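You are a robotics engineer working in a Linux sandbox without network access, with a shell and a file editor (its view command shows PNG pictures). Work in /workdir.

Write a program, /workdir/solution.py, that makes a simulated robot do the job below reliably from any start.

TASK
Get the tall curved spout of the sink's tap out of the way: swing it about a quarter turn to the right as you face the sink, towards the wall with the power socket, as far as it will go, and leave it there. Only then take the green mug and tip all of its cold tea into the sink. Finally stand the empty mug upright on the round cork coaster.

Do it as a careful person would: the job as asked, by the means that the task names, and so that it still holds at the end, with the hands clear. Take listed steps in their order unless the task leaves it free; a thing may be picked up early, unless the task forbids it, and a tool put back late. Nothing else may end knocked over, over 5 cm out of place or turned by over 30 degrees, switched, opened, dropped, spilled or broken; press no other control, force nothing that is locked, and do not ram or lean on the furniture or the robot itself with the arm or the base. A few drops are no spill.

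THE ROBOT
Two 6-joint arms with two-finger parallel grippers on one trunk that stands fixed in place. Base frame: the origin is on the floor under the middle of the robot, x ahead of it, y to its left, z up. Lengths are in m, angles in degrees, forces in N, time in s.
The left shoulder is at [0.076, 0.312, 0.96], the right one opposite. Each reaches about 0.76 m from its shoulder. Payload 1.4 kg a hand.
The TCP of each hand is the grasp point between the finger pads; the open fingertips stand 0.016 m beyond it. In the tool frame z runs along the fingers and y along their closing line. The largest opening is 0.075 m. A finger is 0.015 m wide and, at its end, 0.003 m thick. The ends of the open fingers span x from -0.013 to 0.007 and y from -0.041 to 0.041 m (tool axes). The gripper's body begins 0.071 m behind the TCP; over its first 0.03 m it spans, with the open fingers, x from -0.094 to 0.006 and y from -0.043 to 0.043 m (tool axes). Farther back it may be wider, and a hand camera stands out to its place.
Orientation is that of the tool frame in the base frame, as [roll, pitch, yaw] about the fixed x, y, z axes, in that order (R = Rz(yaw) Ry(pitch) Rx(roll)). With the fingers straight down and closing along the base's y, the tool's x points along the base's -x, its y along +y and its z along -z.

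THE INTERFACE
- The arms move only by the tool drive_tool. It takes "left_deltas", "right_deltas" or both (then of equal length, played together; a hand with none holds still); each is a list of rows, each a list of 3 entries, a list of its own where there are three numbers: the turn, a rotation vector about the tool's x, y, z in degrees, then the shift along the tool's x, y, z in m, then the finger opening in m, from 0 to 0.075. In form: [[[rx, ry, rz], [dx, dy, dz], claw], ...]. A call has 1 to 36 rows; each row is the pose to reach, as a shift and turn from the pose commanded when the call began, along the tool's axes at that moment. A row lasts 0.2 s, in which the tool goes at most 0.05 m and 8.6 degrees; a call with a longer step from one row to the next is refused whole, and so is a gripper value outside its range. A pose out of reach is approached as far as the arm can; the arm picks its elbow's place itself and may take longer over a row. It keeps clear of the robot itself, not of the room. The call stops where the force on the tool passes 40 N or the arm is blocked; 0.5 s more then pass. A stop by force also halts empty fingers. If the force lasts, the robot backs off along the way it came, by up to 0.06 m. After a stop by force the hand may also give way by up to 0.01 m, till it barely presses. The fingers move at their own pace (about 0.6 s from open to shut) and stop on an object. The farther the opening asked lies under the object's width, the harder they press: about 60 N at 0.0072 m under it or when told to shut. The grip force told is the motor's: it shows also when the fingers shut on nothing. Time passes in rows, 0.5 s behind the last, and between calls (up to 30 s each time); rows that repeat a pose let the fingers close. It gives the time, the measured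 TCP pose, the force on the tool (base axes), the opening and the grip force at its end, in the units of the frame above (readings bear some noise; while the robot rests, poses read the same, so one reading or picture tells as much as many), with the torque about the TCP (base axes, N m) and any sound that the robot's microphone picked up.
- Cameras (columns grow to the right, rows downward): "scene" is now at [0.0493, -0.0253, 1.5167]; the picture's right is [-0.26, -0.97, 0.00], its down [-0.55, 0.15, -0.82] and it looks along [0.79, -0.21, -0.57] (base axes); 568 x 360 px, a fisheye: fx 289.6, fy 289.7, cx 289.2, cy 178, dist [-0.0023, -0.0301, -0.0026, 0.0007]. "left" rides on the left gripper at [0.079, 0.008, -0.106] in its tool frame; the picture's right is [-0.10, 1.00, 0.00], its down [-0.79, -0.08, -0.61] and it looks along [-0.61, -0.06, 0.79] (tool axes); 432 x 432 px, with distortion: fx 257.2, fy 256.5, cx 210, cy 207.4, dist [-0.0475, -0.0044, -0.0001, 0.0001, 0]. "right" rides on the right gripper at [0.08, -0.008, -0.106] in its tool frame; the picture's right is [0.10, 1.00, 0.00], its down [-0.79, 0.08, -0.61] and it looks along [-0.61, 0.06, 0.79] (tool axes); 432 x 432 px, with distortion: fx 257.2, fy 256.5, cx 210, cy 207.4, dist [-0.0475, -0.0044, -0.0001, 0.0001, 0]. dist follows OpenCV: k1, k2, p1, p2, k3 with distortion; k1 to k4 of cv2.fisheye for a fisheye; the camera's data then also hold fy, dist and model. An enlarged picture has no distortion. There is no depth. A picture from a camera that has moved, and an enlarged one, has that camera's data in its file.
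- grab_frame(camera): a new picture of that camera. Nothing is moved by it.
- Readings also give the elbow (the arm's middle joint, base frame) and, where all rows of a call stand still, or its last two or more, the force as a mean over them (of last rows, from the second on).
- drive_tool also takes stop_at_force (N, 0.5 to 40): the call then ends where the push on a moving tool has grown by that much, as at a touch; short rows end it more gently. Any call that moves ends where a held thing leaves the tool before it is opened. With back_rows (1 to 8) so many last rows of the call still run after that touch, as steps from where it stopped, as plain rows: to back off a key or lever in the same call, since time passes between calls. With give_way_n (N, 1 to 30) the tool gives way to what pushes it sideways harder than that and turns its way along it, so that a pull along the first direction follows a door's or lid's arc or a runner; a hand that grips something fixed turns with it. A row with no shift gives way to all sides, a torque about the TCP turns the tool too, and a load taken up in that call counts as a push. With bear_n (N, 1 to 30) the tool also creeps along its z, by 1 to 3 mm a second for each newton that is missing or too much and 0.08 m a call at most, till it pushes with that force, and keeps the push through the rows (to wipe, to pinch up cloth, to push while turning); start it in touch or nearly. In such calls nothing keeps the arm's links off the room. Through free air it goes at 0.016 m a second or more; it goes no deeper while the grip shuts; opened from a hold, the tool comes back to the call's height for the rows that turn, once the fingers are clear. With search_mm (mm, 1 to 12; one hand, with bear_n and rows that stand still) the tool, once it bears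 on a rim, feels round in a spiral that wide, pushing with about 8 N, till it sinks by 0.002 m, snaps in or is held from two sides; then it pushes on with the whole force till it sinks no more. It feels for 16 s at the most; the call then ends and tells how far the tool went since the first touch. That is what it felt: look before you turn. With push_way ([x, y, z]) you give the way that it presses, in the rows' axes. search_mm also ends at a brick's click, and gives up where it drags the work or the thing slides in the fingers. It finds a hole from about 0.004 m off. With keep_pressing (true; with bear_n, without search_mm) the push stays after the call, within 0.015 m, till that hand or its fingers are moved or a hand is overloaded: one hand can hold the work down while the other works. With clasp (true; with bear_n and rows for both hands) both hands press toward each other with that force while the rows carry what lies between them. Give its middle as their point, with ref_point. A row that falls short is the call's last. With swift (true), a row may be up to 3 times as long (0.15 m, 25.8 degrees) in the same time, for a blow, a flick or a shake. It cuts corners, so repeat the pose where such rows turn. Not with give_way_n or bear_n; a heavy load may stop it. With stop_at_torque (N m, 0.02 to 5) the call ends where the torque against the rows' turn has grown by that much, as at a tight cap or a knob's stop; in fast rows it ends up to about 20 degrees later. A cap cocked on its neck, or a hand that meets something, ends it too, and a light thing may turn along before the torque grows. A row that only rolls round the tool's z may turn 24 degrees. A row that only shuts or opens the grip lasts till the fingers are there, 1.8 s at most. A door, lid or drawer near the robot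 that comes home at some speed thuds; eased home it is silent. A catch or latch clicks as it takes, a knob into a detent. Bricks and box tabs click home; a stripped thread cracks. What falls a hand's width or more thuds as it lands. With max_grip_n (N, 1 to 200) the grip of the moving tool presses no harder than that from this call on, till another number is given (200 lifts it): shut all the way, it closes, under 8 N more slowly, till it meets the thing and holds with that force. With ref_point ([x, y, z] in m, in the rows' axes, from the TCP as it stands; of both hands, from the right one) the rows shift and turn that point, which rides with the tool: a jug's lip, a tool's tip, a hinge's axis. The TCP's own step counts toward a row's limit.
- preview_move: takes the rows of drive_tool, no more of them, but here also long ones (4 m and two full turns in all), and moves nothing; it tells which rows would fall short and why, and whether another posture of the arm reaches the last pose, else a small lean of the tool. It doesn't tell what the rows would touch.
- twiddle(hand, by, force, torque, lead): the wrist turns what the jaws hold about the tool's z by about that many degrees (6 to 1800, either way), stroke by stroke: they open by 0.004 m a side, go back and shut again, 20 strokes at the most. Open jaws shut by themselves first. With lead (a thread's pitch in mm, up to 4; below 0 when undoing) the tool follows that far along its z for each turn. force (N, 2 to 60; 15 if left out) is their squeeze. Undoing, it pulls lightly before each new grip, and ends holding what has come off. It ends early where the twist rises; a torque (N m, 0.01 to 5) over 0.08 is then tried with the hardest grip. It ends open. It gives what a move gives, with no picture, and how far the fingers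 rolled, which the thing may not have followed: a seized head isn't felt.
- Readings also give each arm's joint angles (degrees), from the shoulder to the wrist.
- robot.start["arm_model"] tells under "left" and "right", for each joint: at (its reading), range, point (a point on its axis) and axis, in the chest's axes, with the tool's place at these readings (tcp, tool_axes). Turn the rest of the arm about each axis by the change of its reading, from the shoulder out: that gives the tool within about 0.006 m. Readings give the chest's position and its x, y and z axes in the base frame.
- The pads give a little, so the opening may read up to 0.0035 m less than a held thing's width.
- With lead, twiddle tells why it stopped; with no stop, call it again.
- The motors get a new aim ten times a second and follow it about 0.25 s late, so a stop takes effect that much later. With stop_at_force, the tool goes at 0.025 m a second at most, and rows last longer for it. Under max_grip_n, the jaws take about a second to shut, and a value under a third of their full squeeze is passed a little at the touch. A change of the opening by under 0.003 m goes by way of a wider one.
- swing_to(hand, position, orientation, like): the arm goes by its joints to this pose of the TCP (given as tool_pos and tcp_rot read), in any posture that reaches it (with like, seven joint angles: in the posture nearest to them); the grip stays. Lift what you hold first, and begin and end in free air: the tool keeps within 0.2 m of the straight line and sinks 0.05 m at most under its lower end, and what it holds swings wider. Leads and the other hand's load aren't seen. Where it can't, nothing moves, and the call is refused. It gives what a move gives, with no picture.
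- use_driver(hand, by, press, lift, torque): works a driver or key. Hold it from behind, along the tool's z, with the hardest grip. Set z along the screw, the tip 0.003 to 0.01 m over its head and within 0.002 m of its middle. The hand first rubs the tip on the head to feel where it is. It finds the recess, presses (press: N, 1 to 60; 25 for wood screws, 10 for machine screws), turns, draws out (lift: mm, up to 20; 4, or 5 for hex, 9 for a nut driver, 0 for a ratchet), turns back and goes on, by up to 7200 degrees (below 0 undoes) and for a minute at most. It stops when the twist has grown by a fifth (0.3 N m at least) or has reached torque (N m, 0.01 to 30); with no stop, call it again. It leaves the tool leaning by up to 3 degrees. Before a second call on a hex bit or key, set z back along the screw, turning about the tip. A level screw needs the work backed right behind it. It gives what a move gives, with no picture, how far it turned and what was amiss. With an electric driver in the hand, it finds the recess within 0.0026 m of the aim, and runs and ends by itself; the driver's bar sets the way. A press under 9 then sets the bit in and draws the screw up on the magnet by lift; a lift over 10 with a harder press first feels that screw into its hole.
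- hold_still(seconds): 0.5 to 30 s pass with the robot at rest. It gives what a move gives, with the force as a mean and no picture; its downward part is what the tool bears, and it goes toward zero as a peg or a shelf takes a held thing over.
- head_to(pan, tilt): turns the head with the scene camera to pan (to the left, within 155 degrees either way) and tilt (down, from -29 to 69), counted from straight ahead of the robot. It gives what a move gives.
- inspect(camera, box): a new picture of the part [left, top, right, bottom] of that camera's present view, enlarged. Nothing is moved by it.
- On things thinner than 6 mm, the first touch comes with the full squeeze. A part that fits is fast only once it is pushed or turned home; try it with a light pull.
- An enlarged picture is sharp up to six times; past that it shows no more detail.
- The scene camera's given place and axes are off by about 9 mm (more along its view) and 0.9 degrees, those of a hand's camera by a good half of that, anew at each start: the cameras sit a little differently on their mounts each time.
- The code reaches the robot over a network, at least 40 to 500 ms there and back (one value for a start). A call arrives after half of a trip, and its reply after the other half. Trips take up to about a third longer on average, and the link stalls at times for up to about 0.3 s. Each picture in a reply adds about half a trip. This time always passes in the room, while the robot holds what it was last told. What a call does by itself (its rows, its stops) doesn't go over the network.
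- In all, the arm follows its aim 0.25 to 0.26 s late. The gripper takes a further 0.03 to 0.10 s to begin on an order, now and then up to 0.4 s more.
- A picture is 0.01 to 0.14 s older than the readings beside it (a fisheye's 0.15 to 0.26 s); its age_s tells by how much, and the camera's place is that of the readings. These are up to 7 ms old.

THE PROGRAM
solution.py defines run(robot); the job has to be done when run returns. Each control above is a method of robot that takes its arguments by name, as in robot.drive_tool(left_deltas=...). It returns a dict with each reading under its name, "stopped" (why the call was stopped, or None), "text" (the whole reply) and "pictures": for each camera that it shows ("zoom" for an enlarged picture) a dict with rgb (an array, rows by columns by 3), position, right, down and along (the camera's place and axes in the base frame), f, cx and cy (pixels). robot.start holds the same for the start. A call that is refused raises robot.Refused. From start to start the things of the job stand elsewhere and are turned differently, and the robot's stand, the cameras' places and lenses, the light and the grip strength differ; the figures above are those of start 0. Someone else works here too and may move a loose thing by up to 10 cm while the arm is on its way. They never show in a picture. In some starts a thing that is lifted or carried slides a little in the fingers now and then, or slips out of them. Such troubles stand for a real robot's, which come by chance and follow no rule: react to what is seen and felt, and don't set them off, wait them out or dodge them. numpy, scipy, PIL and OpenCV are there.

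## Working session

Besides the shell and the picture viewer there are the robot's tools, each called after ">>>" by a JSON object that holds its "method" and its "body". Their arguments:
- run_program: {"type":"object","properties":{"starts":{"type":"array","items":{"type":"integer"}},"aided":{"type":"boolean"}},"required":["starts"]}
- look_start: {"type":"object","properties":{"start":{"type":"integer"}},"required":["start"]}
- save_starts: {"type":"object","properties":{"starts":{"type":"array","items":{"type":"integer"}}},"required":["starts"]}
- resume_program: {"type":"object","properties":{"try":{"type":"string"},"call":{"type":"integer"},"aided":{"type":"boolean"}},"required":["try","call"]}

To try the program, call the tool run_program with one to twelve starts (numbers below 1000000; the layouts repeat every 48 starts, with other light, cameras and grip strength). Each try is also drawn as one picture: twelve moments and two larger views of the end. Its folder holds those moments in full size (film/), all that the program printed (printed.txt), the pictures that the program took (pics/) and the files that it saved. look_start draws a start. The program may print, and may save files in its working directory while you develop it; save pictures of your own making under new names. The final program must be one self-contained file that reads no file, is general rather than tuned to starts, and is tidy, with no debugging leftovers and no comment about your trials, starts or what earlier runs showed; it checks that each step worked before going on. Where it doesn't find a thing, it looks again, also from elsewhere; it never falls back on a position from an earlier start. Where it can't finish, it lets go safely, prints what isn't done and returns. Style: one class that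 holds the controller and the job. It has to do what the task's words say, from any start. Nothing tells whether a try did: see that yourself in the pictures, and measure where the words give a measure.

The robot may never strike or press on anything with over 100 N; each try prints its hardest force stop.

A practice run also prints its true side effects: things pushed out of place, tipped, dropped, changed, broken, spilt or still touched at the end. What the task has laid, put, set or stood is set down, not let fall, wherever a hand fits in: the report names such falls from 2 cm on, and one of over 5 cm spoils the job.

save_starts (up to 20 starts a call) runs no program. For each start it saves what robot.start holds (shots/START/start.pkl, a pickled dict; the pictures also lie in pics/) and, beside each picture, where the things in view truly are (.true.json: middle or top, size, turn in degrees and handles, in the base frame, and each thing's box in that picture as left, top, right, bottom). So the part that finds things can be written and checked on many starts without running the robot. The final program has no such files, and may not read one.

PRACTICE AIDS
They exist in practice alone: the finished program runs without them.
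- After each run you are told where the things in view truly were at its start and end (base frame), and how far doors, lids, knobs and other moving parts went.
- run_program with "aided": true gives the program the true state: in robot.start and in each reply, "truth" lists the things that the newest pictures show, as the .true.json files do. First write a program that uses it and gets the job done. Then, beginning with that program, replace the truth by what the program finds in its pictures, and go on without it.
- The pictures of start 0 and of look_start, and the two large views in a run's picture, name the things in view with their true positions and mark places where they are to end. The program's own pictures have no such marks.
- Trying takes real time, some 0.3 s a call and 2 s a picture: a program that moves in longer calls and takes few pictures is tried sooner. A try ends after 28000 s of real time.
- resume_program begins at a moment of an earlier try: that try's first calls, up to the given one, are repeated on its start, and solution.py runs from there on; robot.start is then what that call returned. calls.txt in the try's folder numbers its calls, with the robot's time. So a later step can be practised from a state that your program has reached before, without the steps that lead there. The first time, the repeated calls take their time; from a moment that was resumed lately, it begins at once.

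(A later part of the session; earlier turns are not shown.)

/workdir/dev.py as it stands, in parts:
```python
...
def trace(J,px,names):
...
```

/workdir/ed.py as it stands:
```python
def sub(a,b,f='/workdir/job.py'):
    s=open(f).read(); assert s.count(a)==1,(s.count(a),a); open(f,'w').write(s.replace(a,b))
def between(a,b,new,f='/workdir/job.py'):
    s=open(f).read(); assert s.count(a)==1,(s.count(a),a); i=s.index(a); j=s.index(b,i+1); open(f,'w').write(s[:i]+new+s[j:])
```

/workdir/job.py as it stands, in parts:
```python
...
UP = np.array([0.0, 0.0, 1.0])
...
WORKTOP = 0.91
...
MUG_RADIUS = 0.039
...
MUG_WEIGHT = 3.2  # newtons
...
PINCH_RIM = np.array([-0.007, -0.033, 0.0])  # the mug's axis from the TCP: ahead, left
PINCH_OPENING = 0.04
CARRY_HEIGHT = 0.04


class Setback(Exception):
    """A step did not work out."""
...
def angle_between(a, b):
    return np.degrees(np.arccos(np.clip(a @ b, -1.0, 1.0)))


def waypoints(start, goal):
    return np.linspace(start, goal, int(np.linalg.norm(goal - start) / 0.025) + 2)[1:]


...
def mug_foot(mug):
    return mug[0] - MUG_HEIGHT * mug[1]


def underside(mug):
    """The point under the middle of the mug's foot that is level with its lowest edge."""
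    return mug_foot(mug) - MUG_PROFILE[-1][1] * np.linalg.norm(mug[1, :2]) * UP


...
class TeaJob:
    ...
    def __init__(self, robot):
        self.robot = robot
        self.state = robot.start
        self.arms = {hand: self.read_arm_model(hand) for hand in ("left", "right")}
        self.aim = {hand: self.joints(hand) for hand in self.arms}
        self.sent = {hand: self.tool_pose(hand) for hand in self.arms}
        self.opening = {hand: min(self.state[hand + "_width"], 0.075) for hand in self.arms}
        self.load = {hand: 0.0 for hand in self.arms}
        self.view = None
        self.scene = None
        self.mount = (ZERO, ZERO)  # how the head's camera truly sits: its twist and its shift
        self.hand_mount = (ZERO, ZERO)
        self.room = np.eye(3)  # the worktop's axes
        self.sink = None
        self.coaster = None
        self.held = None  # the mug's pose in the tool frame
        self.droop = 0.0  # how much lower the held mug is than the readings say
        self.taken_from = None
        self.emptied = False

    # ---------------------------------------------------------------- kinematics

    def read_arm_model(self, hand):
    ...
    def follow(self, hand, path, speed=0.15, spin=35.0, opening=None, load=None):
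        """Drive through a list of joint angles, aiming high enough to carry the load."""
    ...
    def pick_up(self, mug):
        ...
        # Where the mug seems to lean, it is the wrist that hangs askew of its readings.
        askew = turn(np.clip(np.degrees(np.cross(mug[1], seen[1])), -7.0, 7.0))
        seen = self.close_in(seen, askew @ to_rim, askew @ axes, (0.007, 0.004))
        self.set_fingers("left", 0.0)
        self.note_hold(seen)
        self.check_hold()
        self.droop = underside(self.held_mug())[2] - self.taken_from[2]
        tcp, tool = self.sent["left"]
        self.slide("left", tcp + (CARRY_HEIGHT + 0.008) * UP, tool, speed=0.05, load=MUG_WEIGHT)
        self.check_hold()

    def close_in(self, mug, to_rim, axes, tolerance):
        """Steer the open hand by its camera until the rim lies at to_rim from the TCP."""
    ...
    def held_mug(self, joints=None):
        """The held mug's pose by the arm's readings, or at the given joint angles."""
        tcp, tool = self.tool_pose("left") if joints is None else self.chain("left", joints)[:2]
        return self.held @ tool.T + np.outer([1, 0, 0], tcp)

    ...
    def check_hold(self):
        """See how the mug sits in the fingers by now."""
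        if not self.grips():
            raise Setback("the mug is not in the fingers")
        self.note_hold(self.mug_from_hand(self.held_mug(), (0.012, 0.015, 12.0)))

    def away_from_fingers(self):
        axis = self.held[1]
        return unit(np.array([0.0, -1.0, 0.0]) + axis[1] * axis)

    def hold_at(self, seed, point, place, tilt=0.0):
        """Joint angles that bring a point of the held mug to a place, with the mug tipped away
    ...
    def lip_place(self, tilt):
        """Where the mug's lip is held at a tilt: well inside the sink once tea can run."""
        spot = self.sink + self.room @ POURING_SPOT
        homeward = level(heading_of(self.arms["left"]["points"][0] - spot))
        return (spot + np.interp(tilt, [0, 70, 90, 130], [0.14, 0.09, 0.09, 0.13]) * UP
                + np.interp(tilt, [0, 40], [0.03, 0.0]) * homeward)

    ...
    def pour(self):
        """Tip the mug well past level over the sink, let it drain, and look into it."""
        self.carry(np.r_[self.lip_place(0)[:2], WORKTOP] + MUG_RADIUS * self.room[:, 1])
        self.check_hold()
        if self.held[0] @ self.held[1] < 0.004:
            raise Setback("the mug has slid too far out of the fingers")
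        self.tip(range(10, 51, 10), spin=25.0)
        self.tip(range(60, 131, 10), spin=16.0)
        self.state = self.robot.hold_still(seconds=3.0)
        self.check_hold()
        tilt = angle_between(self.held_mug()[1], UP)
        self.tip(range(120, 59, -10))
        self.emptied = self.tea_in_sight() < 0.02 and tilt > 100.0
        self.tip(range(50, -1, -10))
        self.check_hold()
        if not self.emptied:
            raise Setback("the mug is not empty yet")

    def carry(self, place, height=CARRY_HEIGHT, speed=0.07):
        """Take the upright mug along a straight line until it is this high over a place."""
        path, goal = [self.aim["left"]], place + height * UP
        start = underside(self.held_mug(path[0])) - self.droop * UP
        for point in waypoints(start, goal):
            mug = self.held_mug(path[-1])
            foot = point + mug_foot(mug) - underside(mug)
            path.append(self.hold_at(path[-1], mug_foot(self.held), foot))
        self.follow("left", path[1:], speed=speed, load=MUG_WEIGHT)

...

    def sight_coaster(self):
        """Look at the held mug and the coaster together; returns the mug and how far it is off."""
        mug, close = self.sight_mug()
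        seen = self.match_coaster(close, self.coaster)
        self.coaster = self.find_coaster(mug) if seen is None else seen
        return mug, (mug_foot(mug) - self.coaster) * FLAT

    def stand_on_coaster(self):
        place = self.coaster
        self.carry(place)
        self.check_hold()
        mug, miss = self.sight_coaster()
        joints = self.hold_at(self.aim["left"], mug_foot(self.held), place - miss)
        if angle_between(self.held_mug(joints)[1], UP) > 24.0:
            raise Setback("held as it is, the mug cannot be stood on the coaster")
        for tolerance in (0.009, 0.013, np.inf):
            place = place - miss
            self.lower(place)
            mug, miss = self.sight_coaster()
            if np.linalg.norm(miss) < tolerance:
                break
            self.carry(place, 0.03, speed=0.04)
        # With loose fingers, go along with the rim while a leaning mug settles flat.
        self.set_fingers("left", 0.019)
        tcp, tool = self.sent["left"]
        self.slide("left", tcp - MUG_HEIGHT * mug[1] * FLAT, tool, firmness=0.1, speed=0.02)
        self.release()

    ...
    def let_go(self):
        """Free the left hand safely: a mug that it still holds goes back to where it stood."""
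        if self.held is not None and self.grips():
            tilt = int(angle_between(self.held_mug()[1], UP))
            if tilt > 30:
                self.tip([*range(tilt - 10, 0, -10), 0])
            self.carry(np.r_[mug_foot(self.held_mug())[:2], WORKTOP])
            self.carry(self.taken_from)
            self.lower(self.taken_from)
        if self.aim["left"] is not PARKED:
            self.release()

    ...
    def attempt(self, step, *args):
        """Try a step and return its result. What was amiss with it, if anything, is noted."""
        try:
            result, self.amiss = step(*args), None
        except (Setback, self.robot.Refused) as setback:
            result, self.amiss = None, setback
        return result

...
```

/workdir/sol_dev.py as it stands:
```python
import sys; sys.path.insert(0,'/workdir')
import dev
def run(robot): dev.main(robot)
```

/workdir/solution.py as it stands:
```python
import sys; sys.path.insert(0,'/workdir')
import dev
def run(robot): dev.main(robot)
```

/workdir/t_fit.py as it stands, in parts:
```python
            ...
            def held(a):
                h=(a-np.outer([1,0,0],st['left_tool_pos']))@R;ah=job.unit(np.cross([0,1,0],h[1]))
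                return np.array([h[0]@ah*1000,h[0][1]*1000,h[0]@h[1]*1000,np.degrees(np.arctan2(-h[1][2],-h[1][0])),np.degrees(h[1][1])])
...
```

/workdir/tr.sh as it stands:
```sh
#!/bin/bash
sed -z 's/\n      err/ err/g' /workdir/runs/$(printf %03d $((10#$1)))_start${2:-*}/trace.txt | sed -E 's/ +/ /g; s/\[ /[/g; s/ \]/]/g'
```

```bash
cd /workdir && sed -n 325,625p job.py
```

```text
        """The joint angles near the seed at which misses(tcp, tool, points, joints) is least."""
        low, high = self.arms[hand]["low"].copy(), self.arms[hand]["high"]
        low[2] = elbow

        def cost(joints):
            return np.r_[misses(*self.chain(hand, joints)[:3], joints), 0.003 * (joints - seed)]

        start = np.clip(seed, low + 0.01, high - 0.01)
        return least_squares(cost, start, bounds=(low, high), ftol=1e-5, max_nfev=60).x

    def reach(self, hand, seed, place, axes, firmness=1.0):
        """Joint angles for a pose; a low firmness gives up the tool's axes before its place."""
        return self.solve(hand, seed, lambda tcp, tool, points, joints: np.r_[
            500.0 * (tcp - place), firmness * turn_vector(tool @ axes.T)])

    def sag(self, hand, joints):
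        """How far each joint, and the TCP, gives under one newton hung from the fingers."""
        tcp, _, points, axes = self.chain(hand, joints)
        levers = (axes * np.cross(UP, tcp - points)).sum(axis=1)
        return levers / STIFFNESS, np.radians(levers / STIFFNESS) @ levers

    # ---------------------------------------------------------------- motion

    def follow(self, hand, path, speed=0.15, spin=35.0, opening=None, load=None):
        """Drive through a list of joint angles, aiming high enough to carry the load."""
        if opening is not None:
            self.opening[hand] = opening
        loads = [self.load[hand], self.load[hand] if load is None else load]
        dense = [self.aim[hand]]
        for joints in path:
            count = int(np.abs(joints - dense[-1]).max()) + 2
            dense.extend(np.linspace(dense[-1], joints, count)[1:])
        poses = [self.chain(hand, joints) for joints in dense]
        clock = np.cumsum([0.0] + [
            max(np.linalg.norm(b[0] - a[0]) / speed,
                np.linalg.norm(turn_vector(a[1].T @ b[1])) / spin, 1e-4)
            for a, b in zip(poses, poses[1:])])
        count = int(max(clock[-1] / 0.2, 2.0 * abs(loads[1] - loads[0]))) + 3
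        pace = np.minimum(np.minimum(np.arange(count), np.arange(count)[::-1]) + 1.0, 3.0)
        steps = [(np.array([np.interp(share * clock[-1], clock, j) for j in np.transpose(dense)]),
                  np.interp(share, [0.0, 1.0], loads)) for share in np.cumsum(pace) / pace.sum()]
        steps.append(steps[-1])
        for first in range(0, len(steps), 36):
            self.drive(hand, steps[first:first + 36])

    def drive(self, hand, steps):
        """Send one call's rows, each given as joint angles and a load."""
        origin, axes = self.sent[hand]
        rows = []
        for joints, load in steps:
            tcp, tool = self.chain(hand, joints - load * self.sag(hand, joints)[0])[:2]
            rows.append([turn_vector(axes.T @ tool).tolist(), ((tcp - origin) @ axes).tolist(),
                         float(self.opening[hand])])
        self.state = self.robot.drive_tool(**{hand + "_deltas": rows})
        self.sent[hand] = (tcp, tool)
        self.aim[hand], self.load[hand] = steps[-1]
        stopped = self.state["stopped"] or ""
        # The joints' friction alone can hold the arm a few centimetres off its aim.
        arrived = np.linalg.norm(self.tool_pose(hand)[0] - self.chain(hand, joints)[0]) < 0.04
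        if stopped or ("out of reach" in self.state["text"] and not arrived):
            self.sent[hand], self.aim[hand] = self.tool_pose(hand), self.joints(hand)
            self.load[hand] = 0.0
            if not (arrived and "blocked" in stopped):
                raise Setback(f"the {hand} arm {stopped or 'does not reach'}")

    def slide(self, hand, place, axes, firmness=1.0, **how):
        """Take the TCP along a straight line."""
        joints, path = self.aim[hand], []
        for point in waypoints(self.chain(hand, joints)[0], place):
            joints = self.reach(hand, joints, point, axes, firmness)
            path.append(joints)
        self.follow(hand, path, **how)

    def set_fingers(self, hand, opening):
        self.opening[hand] = opening
        self.drive(hand, [(self.aim[hand], self.load[hand])] * 4)

    def park(self, hand):
        """Raise the hand above everything on the worktop, then fold the arm out of the view."""
        tcp, tool = self.chain(hand, self.aim[hand])[:2]
        if tcp[2] < WORKTOP + 0.18:
            self.slide(hand, np.r_[tcp[:2], WORKTOP + 0.2], tool, firmness=0.05)
        self.follow(hand, [PARKED], speed=0.2)
        # Rows are relative. One absolute move makes the commanded pose known again.
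        tcp, tool = self.chain(hand, PARKED)[:2]
        angles = Rotation.from_matrix(tool).as_euler("xyz", degrees=True)
        self.state = self.robot.swing_to(hand=hand, position=tcp.tolist(),
                                         orientation=angles.tolist(),
                                         like=np.insert(PARKED, 2, 0.0).tolist())
        self.sent[hand], self.aim[hand] = (tcp, tool), PARKED

    # ---------------------------------------------------------------- seeing

    def look(self, view):
        if view != self.view:
            self.robot.head_to(pan=view[0], tilt=view[1])
            self.state = self.robot.hold_still(seconds=0.5)
            self.view = view
        picture = self.robot.grab_frame(camera="scene")["pictures"]["scene"]
        self.scene = remounted(picture, *self.mount)
        return self.scene

    def look_closer(self, place, size):
        """An enlarged picture of what lies within `size` of a place."""
        height, width = self.scene["rgb"].shape[:2]
        half = size * self.scene["f"] / np.linalg.norm(place - self.scene["position"])
        half = np.clip(half, 47.0, [0.4 * width, 0.5 * height])
        middle = np.clip(project(self.scene, place), half, [width, height] - half)
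        box = [int(edge) for edge in np.r_[middle - half, middle + half]]
        picture = self.robot.inspect(camera="scene", box=box)["pictures"]["zoom"]
        return remounted(picture, *self.mount)

    def square_up(self, view):
        """Find the camera's twist, and the worktop's axes, from the room's straight edges."""
        self.mount = (ZERO, ZERO)
        scene = self.look(view)
        wide = self.look_closer(scene["position"] + scene["along"], 1.0)
        grey = np.sqrt(wide["rgb"].mean(axis=2))
        ends = cv2.createLineSegmentDetector().detect((255 * grey / grey.max()).astype(np.uint8))[0]
        if ends is None:
            return
        ends = ends.reshape(-1, 2, 2) - [wide["cx"], wide["cy"]]
        lengths = np.linalg.norm(ends[:, 1] - ends[:, 0], axis=1)
        weights = np.minimum(lengths, 150.0) * (lengths > 15.0)
        rays = np.insert(ends, 2, wide["f"], axis=2) @ camera_axes(wide)
        normals = unit(np.cross(rays[:, 0], rays[:, 1]))

        def cost(change, gate):
            off = np.degrees(np.abs(normals @ turn(change).T).min(axis=1)) / gate
            return off * np.sqrt(weights / (1.0 + off ** 2))

        best = min(np.outer(range(-30, 31, 2), UP), key=lambda c: np.linalg.norm(cost(c, 2.0)))
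        for limit in (1.5, 0.7, 0.35):
            best = least_squares(cost, best, args=(limit,)).x
        self.room = turn(-best[2] * UP) if abs(best[2]) > 3.0 else np.eye(3)
        self.mount = (camera_axes(wide) @ turn_vector(self.room @ turn(best)), ZERO)
        self.scene = remounted(scene, *self.mount)

    def grid(self, height, cell):
        """Places at a height over the worktop, or over all that is ahead while it is unknown."""
        near, far = 0.15, 1.2
        if self.sink is not None:
            near, far = (self.sink @ self.room)[0] + np.array([-1, 1]) * WORKTOP_HALF_DEPTH
        x, y = np.mgrid[near:far:cell, -0.85:0.85:cell]
        return np.stack([x, y, np.full_like(x, height)], axis=-1) @ self.room.T

    def match_sink(self, picture, cell=0.003):
        """How well the sink's edges match a picture at best, and where."""
        places = self.grid(WORKTOP, cell)
        plan = sample(brightness(picture, 0.6), project(picture, places))
        slopes = np.clip(np.gradient(cv2.GaussianBlur(plan, (0, 0), 1.5)), -0.1, 0.1)
        slopes = [cv2.blur(slopes[0], (121, 1)), cv2.blur(slopes[1], (1, 95))]
        score = np.mean([np.tanh(side * np.roll(slopes[axis], -round(offset / cell), axis) / 0.06)
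                         for axis, offset, side in SINK_EDGES], axis=0)
        return score.max(), places.reshape(-1, 3)[score.argmax()]

    def find_sink(self):
        """The middle of the sink. Its apparent size tells how far forward the camera sits."""
        for view in HEAD_VIEWS:
            self.square_up(view)
            advances = np.linspace([0.0, 0.0, -0.035], [0.0, 0.0, 0.035], 15)
            matches = [self.match_sink(remounted(self.scene, ZERO, by)) for by in advances]
            best = np.argmax([score for score, _ in matches])
            if matches[best][0] > 0.5:
                self.mount = (self.mount[0], advances[best])
                return matches[best][1]
        raise Setback("the sink is not to be seen")

    def find_spout(self):
        """The heading from the tap's foot to the spout's mouth, by the edges of the tube."""
        foot = self.sink + self.room @ TAP_FOOT
        headings = heading_of(self.room[:, 0]) + np.arange(90.0, 271.0, 1.5)
        arc = np.radians(np.arange(0.0, 181.0, 6.0))
        out = SPOUT_REACH * np.r_[np.zeros(15), 0.5 - 0.5 * np.cos(arc), np.ones(6)]
        high = SPOUT_BEND + np.r_[np.linspace(-0.15, -0.01, 15), 0.5 * SPOUT_REACH * np.sin(arc),
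                                  np.linspace(-0.006, -0.036, 6)]
        tube = foot + out[:, None] * level(headings)[:, None] + high[:, None] * UP
        for view in HEAD_VIEWS:
            self.look(view)
            close = self.look_closer(tube.mean(axis=(0, 1)), 0.24)
            side = SPOUT_RADIUS * unit(np.cross(np.gradient(tube, axis=1), tube - close["position"]))
            edges, beyond = (np.hstack([project(close, tube - by * side),
                                        project(close, tube + by * side)]) for by in (1.0, 1.4))
            width = 5.0 * np.linalg.norm(beyond - edges, axis=-1).mean()
            slopes = np.dstack(np.gradient(brightness(close, 0.06 * width))[::-1])
            across = unit(beyond - edges) * width / 1.5

            def contrast(pixels):
                return np.tanh(np.abs((sample(slopes, pixels) * across).sum(axis=2))).mean(axis=1)

            shifts = np.mgrid[-0.35:0.36:0.05, -0.3:0.31:0.1].reshape(2, -1).T * width
            score = np.max([contrast(edges + by) - contrast(beyond + by) for by in shifts], axis=0)
            if score.max() > 0.25:
                return headings[score.argmax()]
        raise Setback("the spout is not to be seen")

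    def find_mug(self):
        """The pose of the standing mug."""
        rims = self.grid(WORKTOP + MUG_HEIGHT, 0.007).reshape(-1, 1, 3)
        for view in HEAD_VIEWS:
            picture = self.look(view)
            facing = heading_of(picture["position"] - rims)
            wall = np.hstack([rims - depth * UP + MUG_RADIUS * level(facing + [-50, -20, 20, 50])
                              for depth in (0.012, 0.035, 0.06, 0.085)])
            clear = np.hstack([rims + 0.7 * MUG_RADIUS * level(facing + [-80, -40, 0, 40, 80, 180])]
                              + [rims - depth * UP + 1.3 * MUG_RADIUS * level(facing + [-90, 90])
                                 for depth in (0.03, 0.06, 0.09)])
            inside, outside = (sample(green_mask(picture), project(picture, points)).mean(axis=1)
                               for points in (wall, clear))
            fits = []
            for rim in peaks(inside - outside, rims[:, 0], 0.55):
                close = self.look_closer(rim - 0.04 * UP, 0.11)
                mug = fit_mug(close, np.array([rim, UP, ZERO]), (0.02, 0.003, 1.0))[0]
                mug[2] = handle_way(close, mug)
                fits.append(fit_mug(close, mug, (0.02, 0.003, 6.0)))
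                if fits[-1][1] > 0.72:
                    break
            mug, matched = max(fits, key=lambda fit: fit[1], default=(None, 0.0))
            if matched > 0.55:
                return mug
        raise Setback("the green mug is not to be seen standing on the worktop")

    @staticmethod
    def match_coaster(close, guess):
        """The middle of the coaster's top near a guess, or None; part of its edge is enough."""
        cork = cv2.GaussianBlur(cork_mask(close).astype(np.float32), (0, 0), 2.0)
        shifts = np.mgrid[-0.045:0.045:0.0015, -0.045:0.045:0.0015, 0:1].reshape(3, -1, 1)
        middles = guess + shifts.transpose(1, 2, 0)
        core = middles - 0.5 * (COASTER_TOP - WORKTOP) * UP
        spokes = level(np.arange(0.0, 360.0, 5.0))
        inner, outer = (sample(cork, project(close, core + (COASTER_RADIUS + gap) * spokes))
                        for gap in (-0.003, 0.004))
        edge = (inner - 2.0 * outer).mean(axis=1)
        if edge.max() < 0.25:
            return None
        return middles[edge > 0.95 * edge.max(), 0].mean(axis=0)

    def find_coaster(self, mug):
        """The middle of the coaster's top. If it is nowhere in sight, it may be under the mug."""
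        places = self.grid(COASTER_TOP, 0.005)
        radii = np.hypot(*np.mgrid[-15:16, -15:16]) * 0.005 / COASTER_RADIUS
        disc = ((radii < 1.0) - 1.0 * (radii > 1.2)) / (radii < 1.0).sum()
        last_seen = [] if self.coaster is None else [self.coaster]
        for view in HEAD_VIEWS:
            picture = self.look(view)
            cover = cv2.filter2D(sample(cork_mask(picture), project(picture, places)), -1, disc)
            for guess in last_seen + peaks(cover, places, 0.1):
                coaster = self.match_coaster(self.look_closer(guess, 0.13), guess)
                if coaster is not None:
                    return coaster
            if last_seen and np.linalg.norm(mug_foot(mug) - self.coaster) < COASTER_RADIUS:
                return self.coaster
        raise Setback("the cork coaster is not to be seen")

    def find_hand_mount(self):
        """Find how the hand's camera truly sits from where it shows the open fingers."""
        picture = self.robot.grab_frame(camera="left")["pictures"]["left"]
        light, (tcp, tool) = brightness(picture, 0.7), self.tool_pose("left")
        corners = FINGER_OUTLINE + [0.0, 0.5 * self.state["left_width"], 0.0]
        corners = tcp + np.array([corners, corners[::-1] * [1.0, -1.0, 1.0]]) @ tool.T
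        points = np.linspace(corners[:, :-1], corners[:, 1:], 10)
        outward = unit(np.gradient(project(picture, points), axis=0))[..., ::-1] * [-1.5, 1.5]
        points, outward = points[1:-1].reshape(-1, 3), outward[1:-1].reshape(-1, 2)
        shifts = np.mgrid[-12:13, -12:13, -20:21].reshape(3, -1).T * 0.001
        pixels = project(picture, points - (shifts @ camera_axes(picture))[:, None])
        score = np.tanh(sample(light, pixels + outward) - sample(light, pixels - outward)).mean(1)
        if score.max() > 0.25:
            self.hand_mount = (ZERO, shifts[score.argmax()])

    def mug_from_hand(self, mug, slack):
        """The mug's pose as the hand's camera sees it, given a guess."""
        picture = self.robot.grab_frame(camera="left")["pictures"]["left"]
        picture = remounted(picture, *self.hand_mount)
        for doubt in (1.0, 2.5):
            seen, matched = fit_mug(picture, mug, doubt * np.array(slack))
            if matched > 0.33:
                return seen
        raise Setback("the mug is not where the hand expects it")

    # ---------------------------------------------------------------- the spout

    def beside_spout(self, hand, height, heading, gap, overlap):
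        """Joint angles that lay the shut fingers left of the spout's end, their tips past it.

        The fingers are turned so that their side faces roughly the way the spout goes. Also
        returns by how much the tips get past it, which is less at the end of the arm's reach.
        """
        end = self.sink + self.room @ TAP_FOOT + SPOUT_MOUTH * UP + SPOUT_REACH * level(heading)
        way = np.clip(heading_of(end - self.arms[hand]["points"][0]), heading - 228, heading - 145)
        ahead, left = level(way), level(way + 90.0)

        def misses(tcp, tool, points, joints):
            offset = tcp + 0.016 * tool[:, 2] - end
            return np.r_[500.0 * (offset[2] - height - 0.2 * max(offset @ ahead, 0.0)),
                         500.0 * (offset @ left - SPOUT_RADIUS - 0.004 - gap),
                         120.0 * (offset @ ahead - overlap),
                         300.0 * min(offset @ ahead - min(overlap, 0.0), 0.0),
                         0.3 * (heading_of(tool[:, 2]) - way), 3.0 * (tool[2, 2] - 0.25),
                         0.15 * (joints[4] - 90.0), joints[5],
                         0.13 * min(joints[2] - ELBOW_BENT - 4.0, 0.0)]
```

```bash
cd /workdir && ./tr.sh 21 70 | cut -c1-260 | head -120
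```

```text
1 park<get_ready l [0.241 0.466 1.106] w 74.7 q [-35 -10 84 85 92 -36] [0.42 0.262 0.957] 0 err [0 -1 -4]
2 park<get_ready l [0.251 0.524 1.159] w 74.7 q [-50 -20 90 61 90 0] [0.42 0.262 0.957] 0 err [1 -2 -1]
4 park<get_ready r [0.486 -0.199 1.106] w 74.9 q [12 32 34 85 90 12] [0.42 0.262 0.957] 0 err [1 0 -4]
5 park<get_ready r [0.25 -0.526 1.159] w 74.9 q [-50 -20 90 60 90 0] [0.42 0.262 0.957] 0 err [0 0 -2]
 10 find_sink [0.639 -0.07 0.91]
 12 find_spout 151.5
13 push_spout<swing_spout r [0.68 0.077 1.151] w 0.0 q [35 74 33 -60 108 0] -30.0 err [-1 3 0]
14 push_spout<swing_spout r [0.702 0.079 1.137] w 0.0 q [35 70 30 -40 108 0] -30.0 err [1 6 -16]
15 push_spout<swing_spout r [0.681 -0.027 1.138] w 0.0 q [19 40 67 -24 72 5] -11.3 stopped in row 30 (right hand): the force on the tool passed its limit at 40 N (the readings are from after the stop); the commanded pose is now the measured one 
SETBACK the right arm stopped in row 30 (right hand): the force on the tool passed its limit at 40 N (the readings are from after the stop); the commanded pose is now the measured one
16 push_spout<swing_spout r [0.674 -0.034 1.128] w 0.0 q [20 37 73 -27 76 5] -10.3 err [10 -5 -11]
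17 push_spout<swing_spout r [0.546 -0.105 1.133] w 0.0 q [16 5 116 -39 74 5] -10.3 err [5 2 -6]
18 park<push_spout<swing_spout r [0.227 -0.504 1.151] w 0.0 q [-50 -28 97 60 92 3] -10.3 err [-23 22 -10]
 21 find_spout 172.5
22 push_spout<swing_spout r [0.67 0.008 1.175] w 0.0 q [28 40 67 -33 94 0] -10.3 err [-3 -1 6]
23 push_spout<swing_spout r [0.794 -0.211 1.175] w 0.0 q [6 62 35 -32 84 0] 59.6 err [-4 6 7]
24 push_spout<swing_spout r [0.795 -0.212 1.176] w 0.0 q [5 64 32 -32 81 1] 60.0 err [-7 30 9]
25 push_spout<swing_spout r [0.796 -0.212 1.177] w 0.0 q [4 66 28 -30 78 2] 60.0 err [-9 54 10]
26 push_spout<swing_spout r [0.796 -0.212 1.177] w 0.0 q [3 67 26 -30 75 2] 60.0 err [-11 79 12]
27 push_spout<swing_spout r [0.782 -0.212 1.166] w 0.0 q [3 59 44 -40 74 3] 60.0 err [3 -2 -11]
28 push_spout<swing_spout r [0.644 -0.248 1.169] w 0.0 q [0 24 103 -64 72 4] 60.0 err [4 1 -7]
29 park<push_spout<swing_spout r [0.253 -0.526 1.156] w 0.0 q [-50 -20 91 59 90 0] 60.0 err [3 0 -4]
 30 push_spout True
 32 find_spout 240.0
 34 fit [0.417 0.263 1.003] lean[0. -0.] h0 m0.84
 34 fit [0.417 0.263 1.002] lean[0. -0.] h-99 m0.85
 34 find_mug [0.417 0.263 1.002] lean[0. -0.] h-99 foot [0.417 0.263 0.907] true [0.42 0.262 0.957] -97.0
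 36 match_coaster [0.668 0.307 0.916]
37 pick_up l [0.385 0.292 1.05] w 39.9 q [3 -19 114 39 95 5] [0.42 0.262 0.957] 0 err [-2 -2 -2]
 38 fit [0.418 0.263 1.002] lean[0. -0.] h-99 m0.77
 39 find_hand_mount [0.001 0. 0.]
 40 fit [0.424 0.259 1.023] lean[-4. 1.] h-99 m0.86
41 close_in<pick_up l [0.423 0.289 1.045] w 39.9 q [3 -11 109 36 95 5] [0.42 0.262 0.957] 0 err [-6 -3 -5]
 42 fit [0.423 0.259 1.02] lean[-5. 1.] h-99 m0.65
43 close_in<pick_up l [0.426 0.288 1.001] w 39.9 q [3 -14 125 18 94 5] [0.42 0.262 0.957] 0 err [-3 -3 1]
 44 fit [0.415 0.261 1.022] lean[-6. 1.] h-99 m0.83
45 close_in<pick_up l [0.422 0.293 0.996] w 39.9 q [2 -14 126 18 93 5] [0.42 0.262 0.957] 0 err [-3 -4 -4]
 46 fit [0.415 0.261 1.022] lean[-6. 1.] h-99 m0.86
47 close_in<pick_up l [0.421 0.294 0.998] w 39.9 q [2 -15 126 18 93 5] [0.42 0.262 0.957] 0 err [-3 -4 -8]
 48 fit [0.416 0.261 1.022] lean[-6. 1.] h-99 m0.86
49 set_fingers<pick_up l [0.421 0.294 1.] w 10.7 q [2 -15 126 18 93 5] [0.418 0.262 0.958] 1 err [-4 -4 -5]
 held ahead -5 left -33 depth 21.4 pitch 45 side -1
 50 fit [0.412 0.261 1.023] lean[-7. 1.] h-99 m0.86
 held ahead -8 left -34 depth 22.7 pitch 46 side -1
51 pick_up l [0.425 0.297 1.054] w 3.2 q [2 -15 114 29 93 4] [0.436 0.266 0.969] 7 err [0 -2 0]
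 52 fit [0.438 0.26 1.039] lean[-3. -5.] h-99 m0.70
 held ahead 10 left -37 depth -12.1 pitch 41 side -6
53 carry<pour l [0.552 0.128 1.071] w 3.2 q [17 23 67 41 84 3] [0.547 0.099 0.989] 7 err [-3 1 -3]
 54 fit [0.549 0.088 1.058] lean[1. -1.] h-122 m0.67
 held ahead 11 left -38 depth -12.7 pitch 40 side -7
SETBACK the mug has slid too far out of the fingers
55 carry<let_go l [0.554 0.127 1.079] w 0.0 q [17 22 69 37 84 4] [0.645 -0.157 0.777] 89 stopped in row 4 (left hand): the held thing left the tool; the commanded pose is now the measured one ['heard: thud']
SETBACK the left arm stopped in row 4 (left hand): the held thing left the tool; the commanded pose is now the measured one
56 set_fingers<release<let_go l [0.554 0.127 1.079] w 27.8 q [17 22 69 38 84 4] [0.635 -0.175 0.771] 89 err [0 -1 0]
57 release<let_go l [0.554 0.127 1.079] w 27.8 q [17 22 69 38 84 4] [0.635 -0.175 0.771] 89 err [0 -1 0]
58 release<let_go l [0.508 0.147 1.132] w 27.8 q [16 14 67 48 84 3] [0.635 -0.175 0.771] 89 err [3 -3 -8]
59 park<release<let_go l [0.253 0.528 1.161] w 27.8 q [-50 -20 90 60 89 0] [0.635 -0.175 0.771] 89 err [3 2 1]
 62 fit [0.539 -0.147 1.004] lean[-1. 0.] h0 m0.13
 62 fit [0.54 -0.147 1.004] lean[-3. 2.] h-30 m0.16
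 63 fit [0.461 0.478 1.005] lean[0. 0.] h0 m0.13
 63 fit [0.462 0.476 1.005] lean[1. -1.] h30 m0.11
 67 fit [0.527 -0.134 1.005] lean[0. -0.] h0 m0.11
 67 fit [0.532 -0.137 1.005] lean[-6. 3.] h-39 m0.15
 68 fit [0.459 0.482 1.004] lean[-1. -0.] h0 m0.17
 68 fit [0.459 0.479 1.004] lean[-1. 3.] h33 m0.14
 72 fit [0.532 -0.156 1.004] lean[-1. 0.] h0 m0.13
 72 fit [0.534 -0.158 1.004] lean[-4. -0.] h-0 m0.15
 73 fit [0.454 0.492 1.005] lean[-0. -0.] h0 m0.05
 73 fit [0.45 0.488 1.005] lean[-3. -4.] h21 m0.07
SETBACK the green mug is not to be seen standing on the worktop
 77 fit [0.539 -0.147 1.004] lean[-1. 0.] h0 m0.12
 77 fit [0.54 -0.149 1.004] lean[-4. 0.] h-30 m0.15
 78 fit [0.461 0.477 1.005] lean[0. 0.] h0 m0.13
 78 fit [0.459 0.48 1.005] lean[-1. 2.] h30 m0.13
 82 fit [0.539 -0.14 1.005] lean[-0. 0.] h0 m0.10
 82 fit [0.532 -0.137 1.005] lean[-6. 3.] h-21 m0.14
 83 fit [0.459 0.483 1.004] lean[-0. -0.] h0 m0.16
 83 fit [0.457 0.484 1.004] lean[-3. 1.] h33 m0.17
 87 fit [0.538 -0.158 1.005] lean[-0. 0.] h0 m0.13
 87 fit [0.534 -0.156 1.005] lean[-4. 1.] h0 m0.14
 88 fit [0.453 0.492 1.005] lean[-0. 0.] h0 m0.05
 88 fit [0.449 0.489 1.004] lean[-4. -3.] h21 m0.09
SETBACK the green mug is not to be seen standing on the worktop
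 92 fit [0.538 -0.147 1.005] lean[-0. 0.] h0 m0.12
 92 fit [0.539 -0.148 1.005] lean[-3. 1.] h-27 m0.15
 93 fit [0.46 0.477 1.005] lean[0. 0.] h0 m0.14
 93 fit [0.458 0.482 1.005] lean[-2. 2.] h30 m0.11
 97 fit [0.527 -0.134 1.005] lean[0. -0.] h0 m0.12
 97 fit [0.531 -0.137 1.005] lean[-6. 3.] h-39 m0.14
 98 fit [0.459 0.482 1.004] lean[-1. -0.] h0 m0.17
 98 fit [0.459 0.48 1.004] lean[-1. 1.] h33 m0.11
 102 fit [0.539 -0.157 1.005] lean[-0. 0.] h0 m0.13
 102 fit [0.533 -0.158 1.005] lean[-4. -0.] h-0 m0.16
 103 fit [0.455 0.493 1.005] lean[0. 0.] h0 m0.06
 103 fit [0.445 0.49 1.005] lean[-6. -2.] h21 m0.08
SETBACK the green mug is not to be seen standing on the worktop
 107 fit [0.538 -0.147 1.005] lean[-0. 0.] h0 m0.13
 107 fit [0.539 -0.148 1.004] lean[-4. 0.] h-27 m0.15
 108 fit [0.461 0.478 1.005] lean[-0. -0.] h0 m0.13
 108 fit [0.459 0.48 1.005] lean[-1. 1.] h30 m0.14
 112 fit [0.527 -0.134 1.005] lean[0. -0.] h0 m0.12
 112 fit [0.532 -0.136 1.005] lean[-6. 4.] h-39 m0.15
 113 fit [0.459 0.481 1.004] lean[-1. -0.] h0 m0.15
 113 fit [0.46 0.478 1.004] lean[-0. 0.] h33 m0.11
 117 fit [0.537 -0.157 1.005] lean[-0. 0.] h0 m0.12
 117 fit [0.534 -0.156 1.005] lean[-4. 1.] h0 m0.15
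 118 fit [0.455 0.493 1.005] lean[-0. -0.] h0 m0.06
 118 fit [0.45 0.489 1.004] lean[-4. -4.] h21 m0.10
SETBACK the green mug is not to be seen standing on the worktop
 122 fit [0.537 -0.146 1.005] lean[-0. -0.] h0 m0.12
 122 fit [0.54 -0.146 1.005] lean[-3. 2.] h-27 m0.16
 123 fit [0.461 0.478 1.005] lean[-0. 0.] h0 m0.13
 123 fit [0.459 0.48 1.005] lean[-1. 2.] h30 m0.13
 127 fit [0.527 -0.134 1.005] lean[0. -0.] h0 m0.13
 127 fit [0.532 -0.137 1.005] lean[-6. 3.] h-39 m0.14
 128 fit [0.459 0.483 1.004] lean[-1. -0.] h0 m0.16
 128 fit [0.458 0.484 1.004] lean[-2. 1.] h33 m0.16
 132 fit [0.539 -0.157 1.005] lean[-0. 0.] h0 m0.12
 132 fit [0.534 -0.158 1.005] lean[-4. -0.] h-0 m0.16
 133 fit [0.453 0.492 1.005] lean[-0. 0.] h0 m0.07
```

```bash
cd /workdir && cat > t_w.py <<'E'
import glob,re,sys
for d in sorted(sum([glob.glob(f'runs/{int(r):03d}_*') for r in sys.argv[1:]],[])):
    w=None;o=[]
    for l in open(d+'/trace.txt'):
        m=re.match(r'\d+ (\S+) l .* w (\S+) q',l)
        if m: w=m.group(2);who=m.group(1).split('<')[0]
        if m and 'left the tool' in l: o.append('LEFT('+m.group(1)+' '+re.search(r'row \d+',l).group(0)+')')
        m=re.search(r'depth (\S+) pitch (\S+)',l)
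        if m: o.append(f'{who[:4]}:{float(m.group(1)):.0f}/{m.group(2)}/w{w}')
    print(d[5:],' '.join(o))
E
python3 t_w.py 16 19 21; ./tr.sh 21 1 | grep -n -A8 'set_fingers<pick_up' | head -30 | cut -c1-200; cat runs/021_start1/calls.txt | sed -n 48,62p | cut -c1-150
```

```text
016_start12 set_:16/34/w11.5 set_:17/35/w11.5 pick:18/42/w9.6 LEFT(tip<pour row 10) set_:17/38/w12.2 set_:17/41/w12.2 set_:17/39/w12.8 set_:18/40/w12.8 pick:18/43/w11.5 tip:17/45/w10.7 tip:21/50/w9.3 tip:18/57/w6.6 carr:17/57/w6.5 carr:16/58/w6.5 lowe:13/58/w6.5 set_:19/37/w13.4 set_:20/40/w13.4 pick:19/40/w12.5 carr:18/40/w12.5 carr:18/40/w12.5 lowe:17/41/w12.5
016_start14 set_:16/33/w14.3 set_:16/33/w14.3 pick:16/36/w12.7 tip:15/48/w7.8 tip:17/49/w7.7 tip:16/49/w7.6 carr:17/50/w7.6 carr:17/50/w7.6 lowe:16/51/w7.5 set_:14/27/w16.5 set_:14/31/w16.5 pick:14/36/w12.4 carr:13/36/w12.4 carr:16/36/w12.4 lowe:18/37/w12.3
016_start16 set_:20/40/w13.2 set_:20/40/w13.2 pick:21/49/w9.4 tip:21/49/w9.4 tip:23/49/w9.2 tip:21/50/w9.2 carr:23/50/w9.1 carr:20/48/w9.1 lowe:18/49/w9.1
016_start20 set_:12/33/w12.2 set_:7/35/w12.2 pick:11/37/w11.8 LEFT(tip<pour row 8) set_:13/32/w13.2 set_:7/32/w13.2 pick:11/35/w12.6 tip:12/36/w12.6 tip:14/32/w12.8 tip:6/37/w9.2 carr:13/42/w9.1 carr:18/41/w9.1 lowe:17/42/w9.1
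016_start22 set_:19/43/w11.3 set_:20/45/w11.3 pick:20/48/w10.1 tip:22/48/w10.1 set_:19/40/w10.6 set_:21/44/w10.6 pick:21/50/w9.0 tip:15/49/w9.0 tip:22/50/w9.0 tip:21/50/w8.8 carr:20/50/w8.8 carr:20/45/w8.8 lowe:16/45/w8.8 lowe:12/45/w8.8
016_start9 
019_start12 set_:17/40/w11.8 set_:17/40/w11.8 pick:16/48/w8.4 carr:15/52/w7.6 tip:16/52/w7.6 tip:15/53/w7.6 carr:14/55/w7.5
019_start20 set_:14/35/w12.0 set_:13/35/w12.0 pick:14/44/w9.2 carr:14/43/w9.1 tip:15/53/w7.4 tip:10/58/w7.0 carr:10/59/w7.0 set_:13/35/w11.2 set_:15/37/w11.2 pick:15/41/w9.7 carr:14/43/w9.3
019_start22 set_:19/43/w11.4 set_:20/45/w11.4 pick:20/47/w10.7 carr:20/47/w10.6 tip:22/48/w10.6 tip:20/47/w10.2 carr:21/48/w10.2
019_start57 set_:17/43/w10.2 set_:18/44/w10.2 pick:17/48/w8.5 carr:16/48/w8.5 tip:18/49/w8.4 tip:16/48/w8.4 carr:17/49/w8.4
019_start9 set_:17/41/w10.1 set_:17/41/w10.1 pick:16/46/w8.5 carr:16/45/w8.5 tip:18/47/w8.4 tip:16/45/w8.4 carr:18/47/w8.4
021_start1 set_:22/41/w13.6 set_:22/43/w13.6 pick:22/50/w10.5 carr:-14/46/w3.3 set_:18/43/w9.9 set_:18/44/w9.9 pick:17/53/w7.7 carr:18/54/w7.7 tip:19/55/w7.5 tip:18/56/w7.3 carr:18/57/w7.3
021_start105 set_:22/39/w13.4 set_:23/42/w13.4 pick:22/54/w8.3 carr:22/54/w8.3 tip:24/59/w7.5 tip:19/61/w7.0 carr:20/62/w7.0
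021_start2 set_:26/46/w12.7 set_:26/46/w12.7 pick:26/48/w12.6 carr:26/48/w12.6 tip:28/48/w12.4 tip:26/48/w12.3 carr:27/49/w12.0
021_start3 set_:22/46/w10.2 set_:22/47/w10.2 pick:22/51/w9.0 carr:22/53/w9.0 tip:24/53/w8.7 tip:22/52/w8.7 carr:23/53/w8.7
021_start4 set_:23/48/w10.1 set_:24/51/w10.1 pick:24/55/w8.3 carr:24/59/w7.7 tip:26/61/w7.6 tip:23/59/w7.6 carr:22/59/w7.6
021_start54 set_:13/35/w12.2 set_:13/35/w12.2 pick:11/46/w7.5 carr:10/45/w7.4 tip:13/55/w6.3 tip:8/58/w5.8 carr:5/60/w5.2
021_start57 set_:17/39/w11.9 set_:17/39/w11.9 pick:16/45/w9.2 carr:16/45/w9.2 tip:17/46/w9.1 tip:16/45/w8.9 carr:16/46/w8.9
021_start70 set_:21/45/w10.7 set_:23/46/w10.7 pick:-12/41/w3.2 carr:-13/40/w3.2 LEFT(carry<let_go row 4)
021_start79 set_:19/40/w12.6 set_:20/42/w12.6 pick:20/43/w12.6 carr:20/42/w12.6 tip:22/42/w12.0 tip:20/42/w11.9 carr:20/42/w12.0
021_start9 set_:16/40/w10.7 set_:18/42/w10.7 pick:17/46/w8.6 carr:17/46/w8.6 tip:19/48/w8.5 tip:16/51/w7.9 carr:16/54/w7.7
32:39 set_fingers<pick_up l [0.393 0.201 0.976] w 13.6 q [27 -8 121 30 121 34] [0.387 0.162 0.958] 1 err [0 0 3]
33- held ahead -8 left -33 depth 21.9 pitch 41 side -1
34- 40 fit [0.398 0.169 0.998] lean[0. -1.] h60 m0.93
35- held ahead -6 left -32 depth 22.5 pitch 43 side -1
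36-41 pick_up l [0.39 0.204 1.014] w 10.5 q [27 -8 112 41 121 34] [0.388 0.165 0.993] 6 err [-4 3 -7]
37- 42 fit [0.393 0.17 1.033] lean[-4. -5.] h60 m0.86
38- held ahead -5 left -33 depth 22.1 pitch 50 side -1
39-43 carry<pour l [0.571 0.025 1.019] w 3.3 q [29 48 35 55 95 7] [0.561 -0.013 0.96] 4 err [-5 6 2]
40- 44 fit [0.567 -0.012 1.002] lean[0. -4.] h21 m0.79
--
64:67 set_fingers<pick_up l [0.406 0.197 0.978] w 9.9 q [18 -9 122 24 94 4] [0.388 0.16 0.958] 1 err [1 -1 4]
65- held ahead -8 left -33 depth 17.9 pitch 43 side -0
66- 68 fit [0.396 0.163 0.997] lean[2. -1.] h30 m1.00
67- held ahead -4 left -35 depth 18.3 pitch 44 side -0
68-69 pick_up l [0.402 0.199 1.014] w 7.7 q [18 -9 113 35 94 4] [0.39 0.16 0.992] 8 err [-3 2 -8]
69- 70 fit [0.391 0.164 1.03] lean[-5. -0.] h30 m0.96
70- held ahead -2 left -36 depth 16.8 pitch 53 side -1
71-71 carry<pour l [0.565 0.032 1.02] w 7.7 q [29 48 34 58 98 12] [0.551 -0.006 0.994] 6 err [-3 5 0]
72- 72 fit [0.551 0. 1.038] lean[-4. 2.] h27 m0.97
48 88.6 s drive_tool
49 91.2 s drive_tool
50 93.0 s drive_tool
51 95.4 s drive_tool
52 97.2 s drive_tool
53 100.4 s drive_tool
54 101.2 s swing_to
55 101.2 s grab_frame
56 101.5 s inspect
57 101.8 s grab_frame
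58 101.9 s inspect
59 106.0 s drive_tool
60 106.0 s inspect
61 106.2 s grab_frame
62 106.8 s grab_frame
```

View /workdir/start0/pics/000_scene.png

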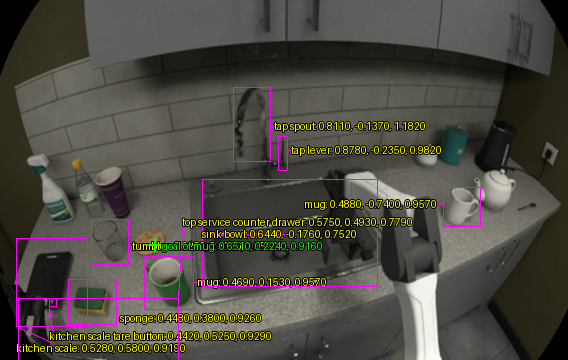

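```bash
cd /workdir && cp job.py job_v3.py && cat > e1.py <<'E'
from ed import *
sub('''PINCH_OPENING = 0.04
''','''PINCH_OPENING = 0.04
FINGERTIP_HOLD = 0.0045  # fingers that close farther have the mug's wall by their very tips
''')
sub('''        self.emptied = False

''','''        self.emptied = False
        self.amiss = None

''')
sub('''def waypoints(start, goal):
    return np.linspace(start, goal, int(np.linalg.norm(goal - start) / 0.025) + 2)[1:]
''','''def waypoints(start, goal, step=0.025):
    return np.linspace(start, goal, int(np.linalg.norm(goal - start) / step) + 2)[1:]
''')
sub('''speed=0.05, load=MUG_WEIGHT)
        self.check_hold()
''','''speed=0.05, load=MUG_WEIGHT)
        self.check_hold()
        self.require_firm_hold()
''')
sub('''    def away_from_fingers(self):''','''    def require_firm_hold(self):
        if self.state["left_width"] < FINGERTIP_HOLD or self.held[0] @ self.held[1] < 0.004:
            raise Setback("the mug has slid too far out of the fingers")

    def away_from_fingers(self):''')
sub('''        self.carry(np.r_[self.lip_place(0)[:2], WORKTOP] + MUG_RADIUS * self.room[:, 1])
        self.check_hold()
        if self.held[0] @ self.held[1] < 0.004:
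            raise Setback("the mug has slid too far out of the fingers")
''','''        over_sink = np.r_[self.lip_place(0)[:2], WORKTOP] + MUG_RADIUS * self.room[:, 1]
        for place in waypoints(self.taken_from, over_sink, 0.07):
            self.carry([place + CARRY_HEIGHT * UP])
            self.require_firm_hold()
        self.check_hold()
        self.require_firm_hold()
''')
between('''    def carry(self''','''    def sight_coaster''','''    def carry(self, places, speed=0.07):
        """Take the upright mug's underside from place to place, along straight lines."""
        path = [self.aim["left"]]
        here = underside(self.held_mug(path[0])) - self.droop * UP
        for point in np.vstack([waypoints(*leg) for leg in zip([here, *places], places)]):
            mug = self.held_mug(path[-1])
            foot = point + mug_foot(mug) - underside(mug)
            path.append(self.hold_at(path[-1], mug_foot(self.held), foot))
        self.follow("left", path[1:], speed=speed, load=MUG_WEIGHT)

    def lower(self, place):
        """Bring the mug down on a place and hand its weight over."""
        self.carry([place - 0.004 * UP], speed=0.03)
        self.follow("left", [self.aim["left"]], load=0.0)
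        self.droop = underside(self.held_mug())[2] - place[2]

''')
sub('''        self.carry(place)
        self.check_hold()''','''        self.carry([place + CARRY_HEIGHT * UP])
        self.check_hold()''')
sub('''            place = place - miss
            self.lower(place)''','''            place = place - miss
            self.carry([place + 0.025 * UP], speed=0.04)
            self.lower(place)''')
sub('''self.carry(place, 0.03, speed=0.04)''','''self.carry([place + 0.03 * UP], speed=0.04)''')
sub('''            tilt = int(angle_between(self.held_mug()[1], UP))
''','''            self.attempt(self.check_hold)
            tilt = int(angle_between(self.held_mug()[1], UP))
''')
sub('''            self.carry(np.r_[mug_foot(self.held_mug())[:2], WORKTOP])
            self.carry(self.taken_from)
''','''            here = np.r_[mug_foot(self.held_mug())[:2], WORKTOP]
            if np.linalg.norm(here - self.taken_from) > 0.03:
                self.carry([place + 0.025 * UP for place in (here, self.taken_from)])
''')
E
python3 e1.py && python3 -c "import job" && ls runs/021_start70 && cat runs/021_start70/printed.txt | head; cp sol_dev.py solution.py
```

```text
calls.txt
film
film.png
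log.pkl
pics
printed.txt
solution.py
trace.txt
Not done: emptying and standing the mug (the green mug is not to be seen standing on the worktop).
```

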